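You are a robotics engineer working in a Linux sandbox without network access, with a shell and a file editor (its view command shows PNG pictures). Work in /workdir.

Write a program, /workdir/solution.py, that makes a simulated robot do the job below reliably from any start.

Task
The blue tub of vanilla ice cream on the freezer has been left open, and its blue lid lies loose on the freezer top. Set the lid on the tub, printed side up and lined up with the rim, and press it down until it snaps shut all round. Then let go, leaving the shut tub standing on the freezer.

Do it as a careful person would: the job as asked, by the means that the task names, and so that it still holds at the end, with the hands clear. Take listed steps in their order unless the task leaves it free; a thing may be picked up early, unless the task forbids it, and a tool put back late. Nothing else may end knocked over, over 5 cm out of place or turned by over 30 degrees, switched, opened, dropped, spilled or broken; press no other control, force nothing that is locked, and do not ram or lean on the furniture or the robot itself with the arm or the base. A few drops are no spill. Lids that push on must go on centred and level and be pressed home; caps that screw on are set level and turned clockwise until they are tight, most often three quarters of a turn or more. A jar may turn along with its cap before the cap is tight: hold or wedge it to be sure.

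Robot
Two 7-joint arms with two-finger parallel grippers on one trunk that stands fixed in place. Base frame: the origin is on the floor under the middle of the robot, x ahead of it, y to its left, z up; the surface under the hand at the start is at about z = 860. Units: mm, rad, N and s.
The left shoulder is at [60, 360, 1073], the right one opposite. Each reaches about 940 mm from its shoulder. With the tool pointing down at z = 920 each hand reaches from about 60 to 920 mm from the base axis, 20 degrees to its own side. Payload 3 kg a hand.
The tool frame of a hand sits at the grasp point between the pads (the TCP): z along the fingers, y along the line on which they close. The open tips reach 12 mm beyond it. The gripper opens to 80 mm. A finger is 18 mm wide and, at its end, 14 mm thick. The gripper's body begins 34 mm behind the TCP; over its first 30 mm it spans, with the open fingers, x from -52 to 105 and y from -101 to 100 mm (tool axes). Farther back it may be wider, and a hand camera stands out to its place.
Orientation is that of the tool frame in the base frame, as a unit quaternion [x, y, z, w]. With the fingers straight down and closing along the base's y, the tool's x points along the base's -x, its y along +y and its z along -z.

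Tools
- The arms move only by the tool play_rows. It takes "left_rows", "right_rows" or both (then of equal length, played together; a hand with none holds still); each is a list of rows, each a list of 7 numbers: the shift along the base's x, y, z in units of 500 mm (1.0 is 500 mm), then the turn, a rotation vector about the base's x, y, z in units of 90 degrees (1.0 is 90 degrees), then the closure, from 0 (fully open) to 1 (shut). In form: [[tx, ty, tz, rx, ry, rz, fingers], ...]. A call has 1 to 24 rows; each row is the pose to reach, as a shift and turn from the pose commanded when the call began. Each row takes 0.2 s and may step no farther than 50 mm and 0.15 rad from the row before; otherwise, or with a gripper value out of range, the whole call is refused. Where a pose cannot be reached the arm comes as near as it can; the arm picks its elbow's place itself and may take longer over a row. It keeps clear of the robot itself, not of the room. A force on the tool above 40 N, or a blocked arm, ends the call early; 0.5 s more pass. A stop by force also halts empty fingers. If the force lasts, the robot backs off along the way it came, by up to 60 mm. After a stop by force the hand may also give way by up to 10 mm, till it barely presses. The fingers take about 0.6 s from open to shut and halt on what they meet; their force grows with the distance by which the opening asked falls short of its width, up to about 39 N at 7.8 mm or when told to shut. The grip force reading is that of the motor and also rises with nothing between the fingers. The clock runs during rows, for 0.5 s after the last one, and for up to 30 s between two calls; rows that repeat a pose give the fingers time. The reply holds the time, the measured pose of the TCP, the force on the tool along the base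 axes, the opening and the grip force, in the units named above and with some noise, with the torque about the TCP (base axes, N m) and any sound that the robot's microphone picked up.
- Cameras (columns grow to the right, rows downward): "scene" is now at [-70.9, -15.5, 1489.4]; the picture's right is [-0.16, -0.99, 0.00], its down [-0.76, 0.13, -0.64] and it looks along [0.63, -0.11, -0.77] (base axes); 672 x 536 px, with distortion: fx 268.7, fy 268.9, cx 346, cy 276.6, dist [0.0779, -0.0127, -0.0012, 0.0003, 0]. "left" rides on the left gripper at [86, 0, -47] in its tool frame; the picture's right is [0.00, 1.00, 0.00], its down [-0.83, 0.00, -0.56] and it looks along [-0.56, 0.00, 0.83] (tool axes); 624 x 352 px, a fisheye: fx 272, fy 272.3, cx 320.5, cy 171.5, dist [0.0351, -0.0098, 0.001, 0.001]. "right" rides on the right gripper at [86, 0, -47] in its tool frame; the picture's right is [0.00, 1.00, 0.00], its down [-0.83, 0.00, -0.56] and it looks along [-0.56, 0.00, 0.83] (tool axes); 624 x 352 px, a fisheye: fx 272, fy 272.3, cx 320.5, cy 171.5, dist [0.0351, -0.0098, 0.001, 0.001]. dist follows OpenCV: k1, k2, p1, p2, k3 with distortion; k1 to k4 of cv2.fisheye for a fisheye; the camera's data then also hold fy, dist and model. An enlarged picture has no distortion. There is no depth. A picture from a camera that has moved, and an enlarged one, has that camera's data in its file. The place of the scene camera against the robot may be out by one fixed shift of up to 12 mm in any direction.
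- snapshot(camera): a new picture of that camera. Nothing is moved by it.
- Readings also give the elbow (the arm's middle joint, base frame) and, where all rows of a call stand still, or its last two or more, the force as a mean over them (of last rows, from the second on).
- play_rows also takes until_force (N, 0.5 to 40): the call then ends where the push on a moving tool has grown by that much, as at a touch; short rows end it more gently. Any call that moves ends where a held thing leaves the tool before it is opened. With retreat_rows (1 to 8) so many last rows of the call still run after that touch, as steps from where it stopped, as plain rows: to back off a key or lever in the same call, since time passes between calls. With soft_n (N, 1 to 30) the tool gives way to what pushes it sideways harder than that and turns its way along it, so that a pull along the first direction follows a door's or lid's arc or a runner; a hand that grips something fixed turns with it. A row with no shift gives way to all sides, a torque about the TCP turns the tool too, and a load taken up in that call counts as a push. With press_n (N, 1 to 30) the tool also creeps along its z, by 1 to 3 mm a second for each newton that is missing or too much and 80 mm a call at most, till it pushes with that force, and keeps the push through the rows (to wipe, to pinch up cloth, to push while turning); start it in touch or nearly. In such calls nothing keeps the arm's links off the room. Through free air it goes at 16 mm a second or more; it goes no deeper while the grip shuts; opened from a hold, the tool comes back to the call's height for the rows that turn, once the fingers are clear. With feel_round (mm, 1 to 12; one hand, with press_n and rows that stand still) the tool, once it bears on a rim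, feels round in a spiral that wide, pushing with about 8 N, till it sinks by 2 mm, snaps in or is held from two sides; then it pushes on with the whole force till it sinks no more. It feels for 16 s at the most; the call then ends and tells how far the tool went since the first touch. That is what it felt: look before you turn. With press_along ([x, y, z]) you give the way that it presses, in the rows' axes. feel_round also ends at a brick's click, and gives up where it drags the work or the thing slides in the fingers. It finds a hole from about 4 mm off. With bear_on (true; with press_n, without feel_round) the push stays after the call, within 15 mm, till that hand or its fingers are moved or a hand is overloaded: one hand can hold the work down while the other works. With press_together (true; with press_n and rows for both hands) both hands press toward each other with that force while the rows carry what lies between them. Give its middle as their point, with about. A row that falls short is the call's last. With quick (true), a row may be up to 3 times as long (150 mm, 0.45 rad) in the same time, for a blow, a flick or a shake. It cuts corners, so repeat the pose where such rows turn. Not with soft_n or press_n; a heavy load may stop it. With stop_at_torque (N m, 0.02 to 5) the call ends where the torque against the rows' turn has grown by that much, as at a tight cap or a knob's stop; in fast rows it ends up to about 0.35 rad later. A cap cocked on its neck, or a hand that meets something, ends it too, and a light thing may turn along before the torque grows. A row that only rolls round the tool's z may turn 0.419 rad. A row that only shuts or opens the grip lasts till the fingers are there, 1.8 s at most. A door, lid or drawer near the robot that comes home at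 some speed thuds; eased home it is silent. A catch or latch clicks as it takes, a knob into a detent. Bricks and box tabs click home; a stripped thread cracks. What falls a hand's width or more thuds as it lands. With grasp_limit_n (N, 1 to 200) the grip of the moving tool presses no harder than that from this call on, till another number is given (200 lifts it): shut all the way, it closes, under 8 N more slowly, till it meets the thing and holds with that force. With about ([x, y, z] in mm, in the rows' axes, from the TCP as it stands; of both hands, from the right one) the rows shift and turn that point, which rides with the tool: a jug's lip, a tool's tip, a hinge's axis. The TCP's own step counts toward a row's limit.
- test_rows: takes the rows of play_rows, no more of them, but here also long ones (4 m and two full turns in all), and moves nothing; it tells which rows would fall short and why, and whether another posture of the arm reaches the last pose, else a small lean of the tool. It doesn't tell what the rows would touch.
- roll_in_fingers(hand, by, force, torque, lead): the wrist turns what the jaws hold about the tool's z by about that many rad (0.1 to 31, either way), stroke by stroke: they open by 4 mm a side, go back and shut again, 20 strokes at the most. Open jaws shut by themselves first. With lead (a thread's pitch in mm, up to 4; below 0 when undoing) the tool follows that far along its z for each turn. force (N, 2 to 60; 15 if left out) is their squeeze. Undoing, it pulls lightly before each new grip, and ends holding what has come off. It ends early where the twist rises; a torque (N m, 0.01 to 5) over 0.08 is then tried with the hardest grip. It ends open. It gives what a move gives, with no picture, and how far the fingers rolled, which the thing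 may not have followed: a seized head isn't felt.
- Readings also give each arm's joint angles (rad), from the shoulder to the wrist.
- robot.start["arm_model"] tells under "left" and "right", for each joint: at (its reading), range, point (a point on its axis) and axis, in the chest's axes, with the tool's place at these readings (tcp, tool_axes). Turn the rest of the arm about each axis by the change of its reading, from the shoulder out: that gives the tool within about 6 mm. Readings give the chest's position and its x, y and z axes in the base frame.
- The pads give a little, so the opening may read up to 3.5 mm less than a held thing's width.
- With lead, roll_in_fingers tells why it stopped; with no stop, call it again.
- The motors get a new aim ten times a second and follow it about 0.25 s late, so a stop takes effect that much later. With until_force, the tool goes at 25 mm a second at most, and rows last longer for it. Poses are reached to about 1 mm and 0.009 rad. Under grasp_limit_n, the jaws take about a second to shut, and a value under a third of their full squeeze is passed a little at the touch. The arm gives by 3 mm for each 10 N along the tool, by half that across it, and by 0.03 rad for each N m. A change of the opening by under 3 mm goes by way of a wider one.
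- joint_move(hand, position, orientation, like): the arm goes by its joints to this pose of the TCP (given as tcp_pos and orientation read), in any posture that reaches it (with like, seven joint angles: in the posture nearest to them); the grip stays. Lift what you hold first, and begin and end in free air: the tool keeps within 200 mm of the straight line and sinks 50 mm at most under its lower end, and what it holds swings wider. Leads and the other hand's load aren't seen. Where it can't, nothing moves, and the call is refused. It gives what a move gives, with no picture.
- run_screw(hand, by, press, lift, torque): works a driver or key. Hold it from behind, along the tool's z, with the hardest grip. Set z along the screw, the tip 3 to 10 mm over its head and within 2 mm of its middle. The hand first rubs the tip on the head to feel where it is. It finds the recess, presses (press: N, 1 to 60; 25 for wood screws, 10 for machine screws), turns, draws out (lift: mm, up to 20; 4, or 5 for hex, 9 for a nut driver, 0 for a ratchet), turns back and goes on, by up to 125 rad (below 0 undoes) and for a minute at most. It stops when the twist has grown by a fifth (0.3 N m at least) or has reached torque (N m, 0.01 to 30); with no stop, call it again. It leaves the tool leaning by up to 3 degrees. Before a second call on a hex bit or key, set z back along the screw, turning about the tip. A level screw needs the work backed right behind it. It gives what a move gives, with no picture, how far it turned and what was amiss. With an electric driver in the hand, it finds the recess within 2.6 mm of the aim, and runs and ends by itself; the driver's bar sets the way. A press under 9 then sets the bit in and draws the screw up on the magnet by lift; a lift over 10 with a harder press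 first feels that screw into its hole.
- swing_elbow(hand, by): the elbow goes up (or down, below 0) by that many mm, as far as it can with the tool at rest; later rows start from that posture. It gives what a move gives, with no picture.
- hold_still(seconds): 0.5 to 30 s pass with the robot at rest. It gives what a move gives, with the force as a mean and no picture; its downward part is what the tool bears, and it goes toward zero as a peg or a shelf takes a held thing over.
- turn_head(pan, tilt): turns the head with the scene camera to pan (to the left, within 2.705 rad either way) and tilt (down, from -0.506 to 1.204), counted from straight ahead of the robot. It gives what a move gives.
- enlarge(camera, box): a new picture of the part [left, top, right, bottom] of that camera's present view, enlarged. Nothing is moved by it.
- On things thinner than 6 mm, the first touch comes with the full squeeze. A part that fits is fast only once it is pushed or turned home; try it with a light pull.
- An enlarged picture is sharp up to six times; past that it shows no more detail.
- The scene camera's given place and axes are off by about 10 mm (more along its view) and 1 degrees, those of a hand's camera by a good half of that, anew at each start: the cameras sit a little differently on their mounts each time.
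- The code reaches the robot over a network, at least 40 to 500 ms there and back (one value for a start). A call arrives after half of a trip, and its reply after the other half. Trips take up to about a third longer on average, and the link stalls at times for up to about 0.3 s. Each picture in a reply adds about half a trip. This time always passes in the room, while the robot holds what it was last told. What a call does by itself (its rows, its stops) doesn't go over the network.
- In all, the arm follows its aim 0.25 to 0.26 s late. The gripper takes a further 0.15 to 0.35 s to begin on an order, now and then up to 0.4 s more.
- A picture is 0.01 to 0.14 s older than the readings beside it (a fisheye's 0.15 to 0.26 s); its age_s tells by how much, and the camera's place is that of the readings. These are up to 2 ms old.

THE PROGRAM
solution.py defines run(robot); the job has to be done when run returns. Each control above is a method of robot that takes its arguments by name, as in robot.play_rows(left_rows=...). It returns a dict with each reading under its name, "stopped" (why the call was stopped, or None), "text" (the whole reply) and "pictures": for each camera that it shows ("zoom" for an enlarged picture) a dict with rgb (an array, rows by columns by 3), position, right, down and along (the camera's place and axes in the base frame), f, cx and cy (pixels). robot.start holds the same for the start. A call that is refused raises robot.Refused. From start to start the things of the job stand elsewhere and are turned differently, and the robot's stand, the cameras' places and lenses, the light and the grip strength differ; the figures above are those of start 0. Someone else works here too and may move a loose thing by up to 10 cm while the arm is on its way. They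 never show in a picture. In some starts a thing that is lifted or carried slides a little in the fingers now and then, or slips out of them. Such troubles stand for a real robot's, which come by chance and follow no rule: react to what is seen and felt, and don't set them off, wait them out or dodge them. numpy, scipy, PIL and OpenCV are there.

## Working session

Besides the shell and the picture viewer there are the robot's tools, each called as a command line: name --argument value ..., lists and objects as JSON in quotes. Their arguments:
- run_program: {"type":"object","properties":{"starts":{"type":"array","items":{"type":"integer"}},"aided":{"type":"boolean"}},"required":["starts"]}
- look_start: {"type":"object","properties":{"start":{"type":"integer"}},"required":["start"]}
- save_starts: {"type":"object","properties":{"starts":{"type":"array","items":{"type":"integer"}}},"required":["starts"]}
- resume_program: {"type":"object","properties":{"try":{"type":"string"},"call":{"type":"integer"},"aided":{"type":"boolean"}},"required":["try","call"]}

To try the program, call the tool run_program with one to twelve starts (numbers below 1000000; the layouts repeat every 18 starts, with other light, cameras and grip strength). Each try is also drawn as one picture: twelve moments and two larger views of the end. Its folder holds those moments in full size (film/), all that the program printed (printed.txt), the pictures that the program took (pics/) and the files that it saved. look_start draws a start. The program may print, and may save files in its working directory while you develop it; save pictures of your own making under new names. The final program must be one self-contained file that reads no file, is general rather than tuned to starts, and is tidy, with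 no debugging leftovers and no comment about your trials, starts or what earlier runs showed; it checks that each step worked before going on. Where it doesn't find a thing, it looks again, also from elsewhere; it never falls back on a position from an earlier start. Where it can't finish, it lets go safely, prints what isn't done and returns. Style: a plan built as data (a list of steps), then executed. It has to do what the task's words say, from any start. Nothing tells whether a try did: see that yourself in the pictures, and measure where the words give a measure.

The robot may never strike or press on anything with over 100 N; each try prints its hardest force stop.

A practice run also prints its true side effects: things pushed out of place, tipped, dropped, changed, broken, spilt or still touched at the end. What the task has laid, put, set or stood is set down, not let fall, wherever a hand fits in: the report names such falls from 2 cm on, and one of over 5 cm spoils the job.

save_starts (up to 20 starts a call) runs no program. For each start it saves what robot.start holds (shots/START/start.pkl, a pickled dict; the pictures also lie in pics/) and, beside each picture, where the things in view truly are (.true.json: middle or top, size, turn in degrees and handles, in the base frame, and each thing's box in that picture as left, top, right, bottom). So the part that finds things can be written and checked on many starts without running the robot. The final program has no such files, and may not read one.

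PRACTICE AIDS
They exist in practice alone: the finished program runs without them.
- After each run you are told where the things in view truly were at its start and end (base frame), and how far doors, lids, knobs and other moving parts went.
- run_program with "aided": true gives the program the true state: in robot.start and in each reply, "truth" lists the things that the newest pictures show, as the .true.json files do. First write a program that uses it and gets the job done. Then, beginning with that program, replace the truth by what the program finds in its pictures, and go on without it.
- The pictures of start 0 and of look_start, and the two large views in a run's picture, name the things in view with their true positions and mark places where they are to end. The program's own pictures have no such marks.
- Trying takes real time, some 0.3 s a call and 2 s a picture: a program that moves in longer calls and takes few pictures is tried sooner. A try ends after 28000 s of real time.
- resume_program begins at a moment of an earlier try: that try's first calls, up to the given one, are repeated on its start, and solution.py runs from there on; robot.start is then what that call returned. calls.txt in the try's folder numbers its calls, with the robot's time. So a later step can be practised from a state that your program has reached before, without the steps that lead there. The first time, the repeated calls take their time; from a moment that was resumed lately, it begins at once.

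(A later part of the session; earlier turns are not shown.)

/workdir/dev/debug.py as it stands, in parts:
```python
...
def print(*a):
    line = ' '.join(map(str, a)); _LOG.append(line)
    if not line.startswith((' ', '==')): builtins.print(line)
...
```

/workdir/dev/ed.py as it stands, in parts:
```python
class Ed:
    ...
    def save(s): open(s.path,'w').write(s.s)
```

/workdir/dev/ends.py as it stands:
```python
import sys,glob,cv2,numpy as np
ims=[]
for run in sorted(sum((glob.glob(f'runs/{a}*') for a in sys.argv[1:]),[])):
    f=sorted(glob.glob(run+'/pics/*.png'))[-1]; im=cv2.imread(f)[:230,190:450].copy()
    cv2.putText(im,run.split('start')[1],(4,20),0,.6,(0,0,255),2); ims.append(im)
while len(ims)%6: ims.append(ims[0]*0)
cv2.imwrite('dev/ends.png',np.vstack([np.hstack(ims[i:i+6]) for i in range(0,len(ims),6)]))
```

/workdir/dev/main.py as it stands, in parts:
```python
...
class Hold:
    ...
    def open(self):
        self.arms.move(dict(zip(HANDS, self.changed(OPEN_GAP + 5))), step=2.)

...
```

```bash
cd /workdir && python3 dev/ends.py 042 043; md5sum solution.py runs/040_start108/solution.py runs/043_start18011/solution.py; cat runs/04[0-3]*/printed.txt | sort | uniq -c
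```

```text
7978f5f91ede3033636895367f55d1df  solution.py
7978f5f91ede3033636895367f55d1df  runs/040_start108/solution.py
7978f5f91ede3033636895367f55d1df  runs/043_start18011/solution.py
      6 Could not set the lid on the rim: the tub is no longer under the lid
     42 The tub is shut.
```

View /workdir/dev/ends.png

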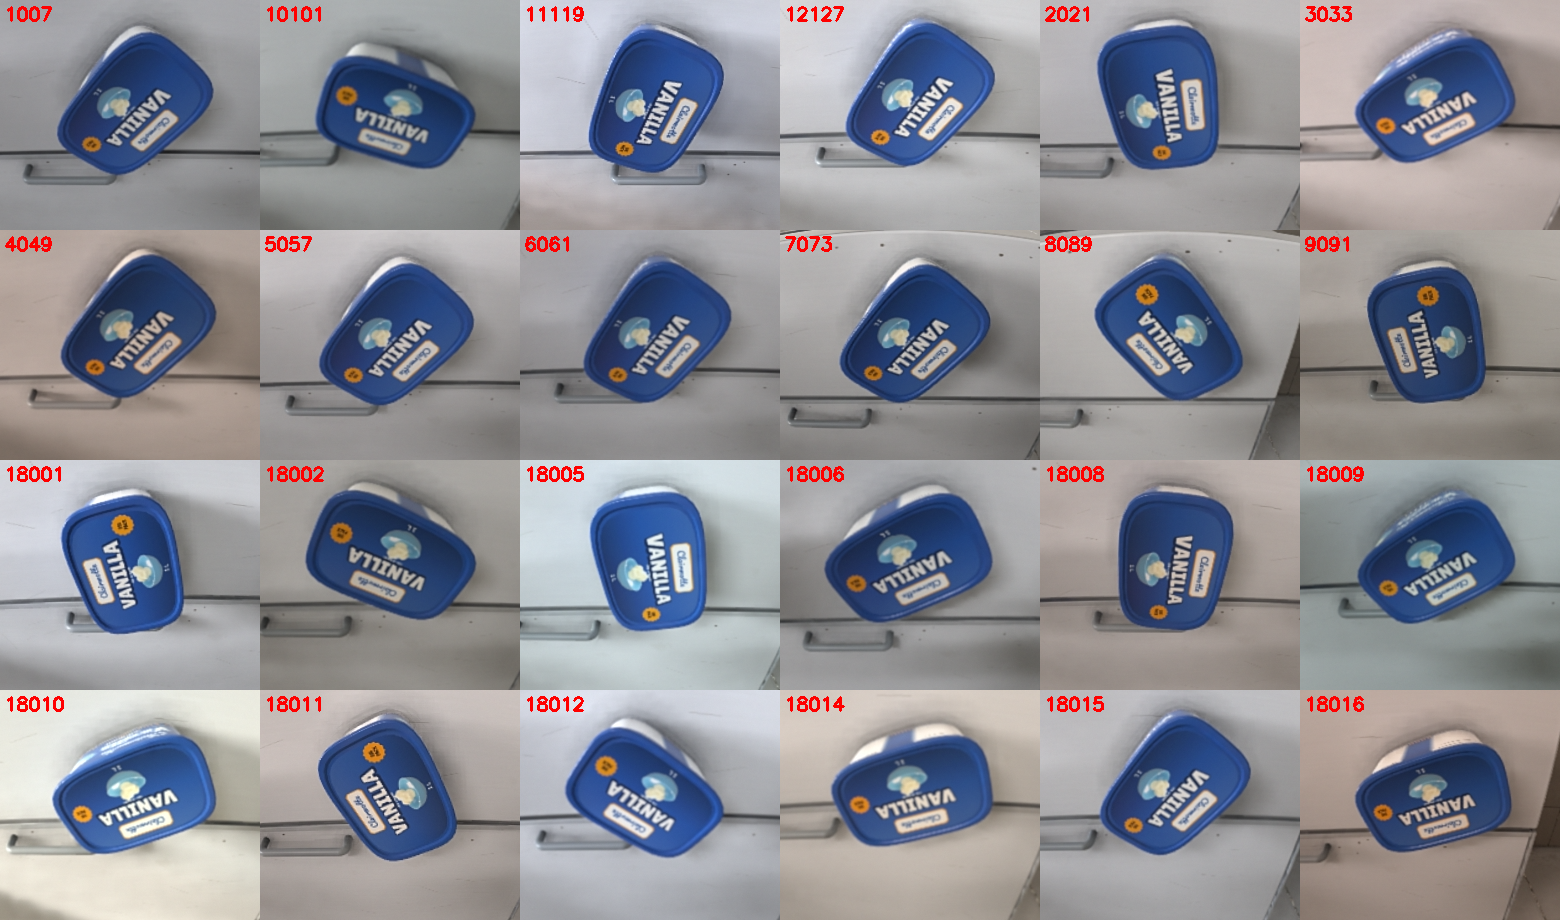

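```bash
cd /workdir && md5sum solution.py && ls runs/043_start18012 && cat runs/043_start18012/printed.txt && ls runs/043_start18012/film runs/043_start18012/pics
```

```text
7978f5f91ede3033636895367f55d1df  solution.py
calls.txt
film
film.png
pics
printed.txt
solution.py
The tub is shut.
runs/043_start18012/film:
00_0s.png
01_16s.png
02_36s.png
03_47s.png
04_72s.png
05_90s.png
06_113s.png
07_137s.png
08_165s.png
09_187s.png
10_223s.png
11_249s.png

runs/043_start18012/pics:
000_left.json
000_left.png
000_right.json
000_right.png
000_scene.json
000_scene.png
005_left.json
005_left.png
009_left.json
009_left.png
012_left.json
012_left.png
016_left.json
016_left.png
020_left.json
020_left.png
027_right.json
027_right.png
030_right.json
030_right.png
034_right.json
034_right.png
038_right.json
038_right.png
042_right.json
042_right.png
046_right.json
046_right.png
059_right.json
059_right.png
075_right.json
075_right.png
083_left.json
083_left.png
084_right.json
084_right.png
105_left.json
105_left.png
106_right.json
106_right.png
110_left.json
110_left.png
111_right.json
111_right.png
118_left.json
118_left.png
119_right.json
119_right.png
122_left.json
122_left.png
123_right.json
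123_right.png
130_left.json
130_left.png
162_left.json
162_left.png
```

View /workdir/runs/043_start18012/film.png

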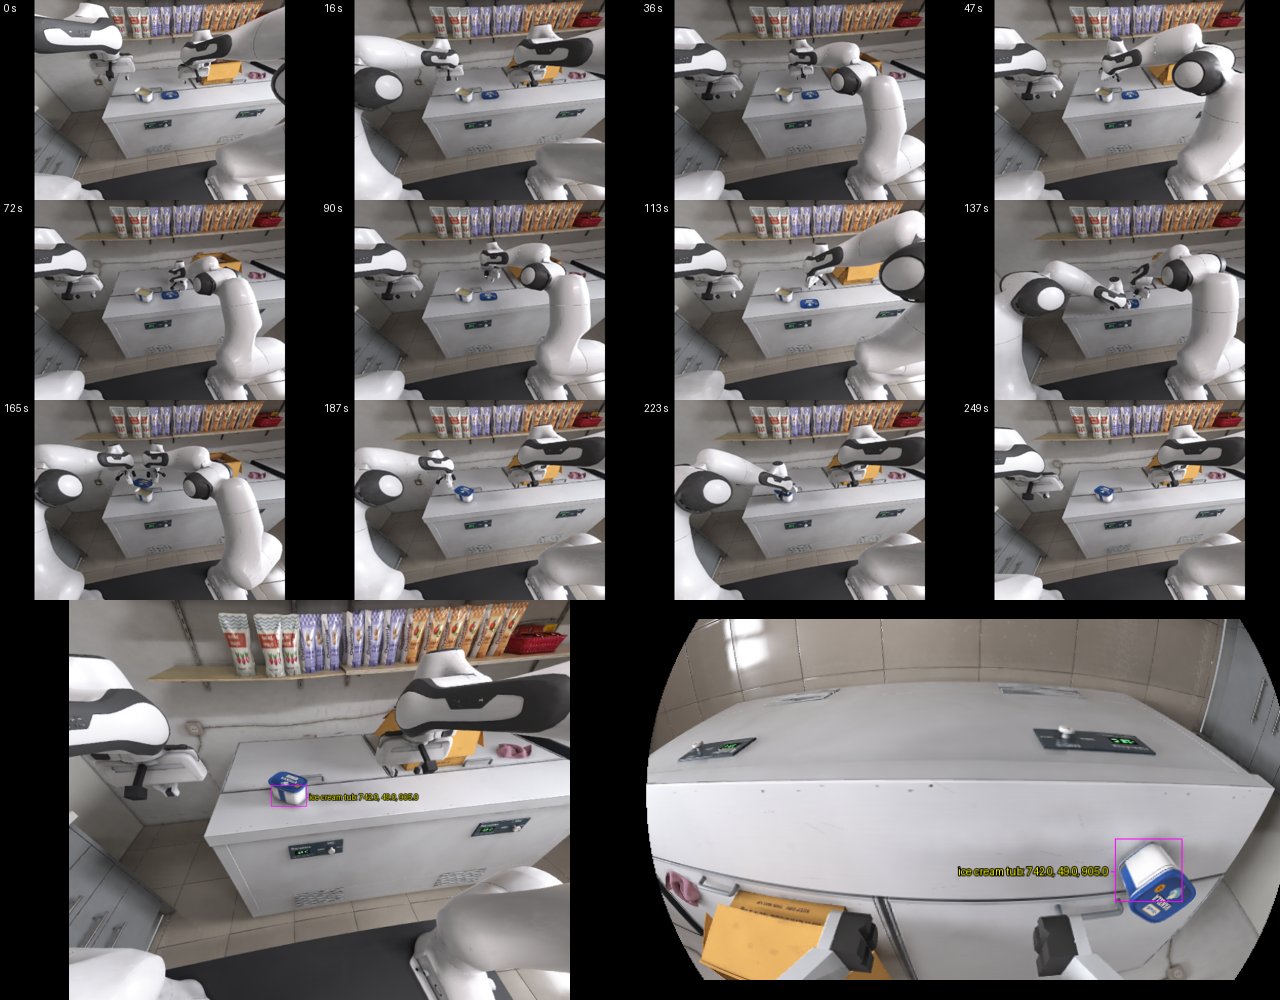

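```bash
cd /workdir && python3 - <<'E'
from PIL import Image
d='runs/043_start18012/'
a=Image.open(d+'pics/162_left.png').convert('RGB'); b=Image.open(d+'film/11_249s.png').convert('RGB'); f=Image.open(d+'film.png').convert('RGB')
print(a.size,b.size,f.size)
out=Image.new('RGB',(1248,704+480))
out.paste(a.resize((1248,704),Image.LANCZOS),(0,0))
out.paste(f.crop((248,755,328,820)).resize((590,480),Image.LANCZOS),(0,704))
out.paste(f.crop((1090,825,1220,930)).resize((594,480),Image.LANCZOS),(620,704))
out.save('dev/check18012.png')
E
tail -45 runs/043_start18012/calls.txt | cut -c1-220
```

```text
(624, 352) (640, 400) (1280, 1000)
90 170.6 s play_rows
91 171.9 s play_rows
92 173.2 s play_rows
93 174.6 s hold_still
94 174.8 s snapshot
95 175.1 s snapshot
96 177.5 s play_rows
97 179.0 s hold_still
98 179.2 s snapshot
99 179.6 s snapshot
100 182.0 s play_rows
101 183.1 s play_rows
102 187.5 s play_rows
103 191.1 s play_rows
104 192.6 s hold_still
105 192.8 s snapshot
106 195.1 s play_rows
107 196.2 s play_rows
108 199.8 s play_rows
109 200.8 s play_rows
110 201.7 s play_rows
111 205.4 s play_rows
112 206.4 s play_rows
113 207.5 s play_rows
114 211.2 s play_rows
115 212.1 s play_rows
116 213.4 s play_rows
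117 217.1 s play_rows
118 218.0 s play_rows
119 219.1 s play_rows
120 222.9 s play_rows
121 223.8 s play_rows
122 225.1 s play_rows
123 228.8 s play_rows
124 229.7 s play_rows
125 230.9 s play_rows
126 234.6 s play_rows
127 235.5 s play_rows
128 236.7 s play_rows
129 240.5 s play_rows
130 241.6 s play_rows
131 243.3 s play_rows
132 244.7 s hold_still
133 244.9 s snapshot
134 248.7 s play_rows
```

View /workdir/dev/check18012.png

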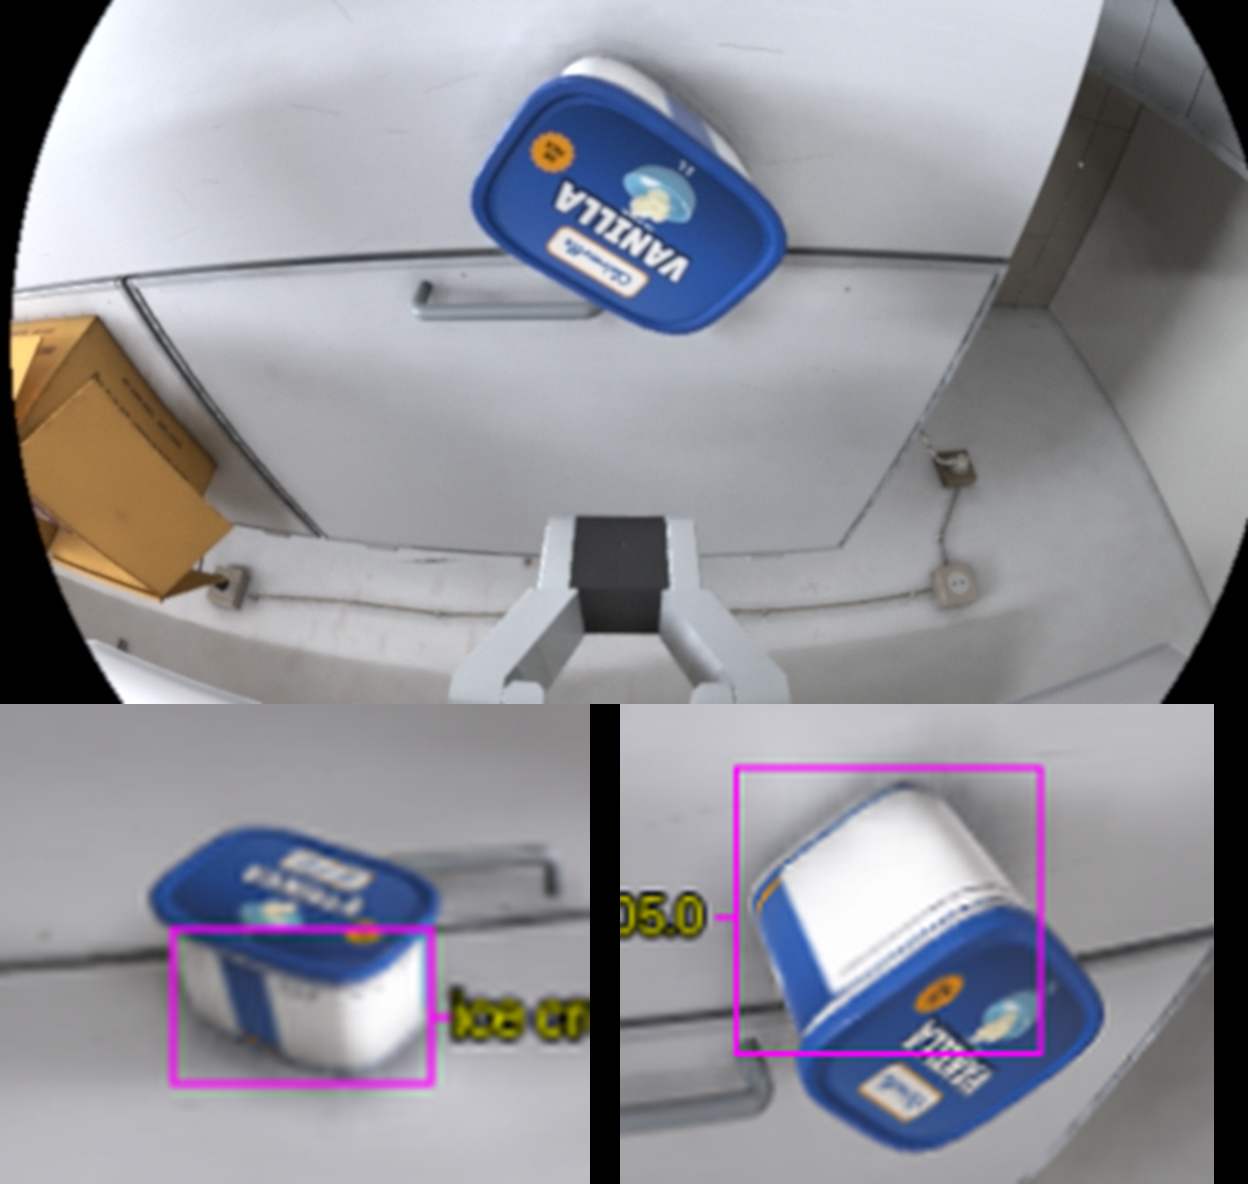

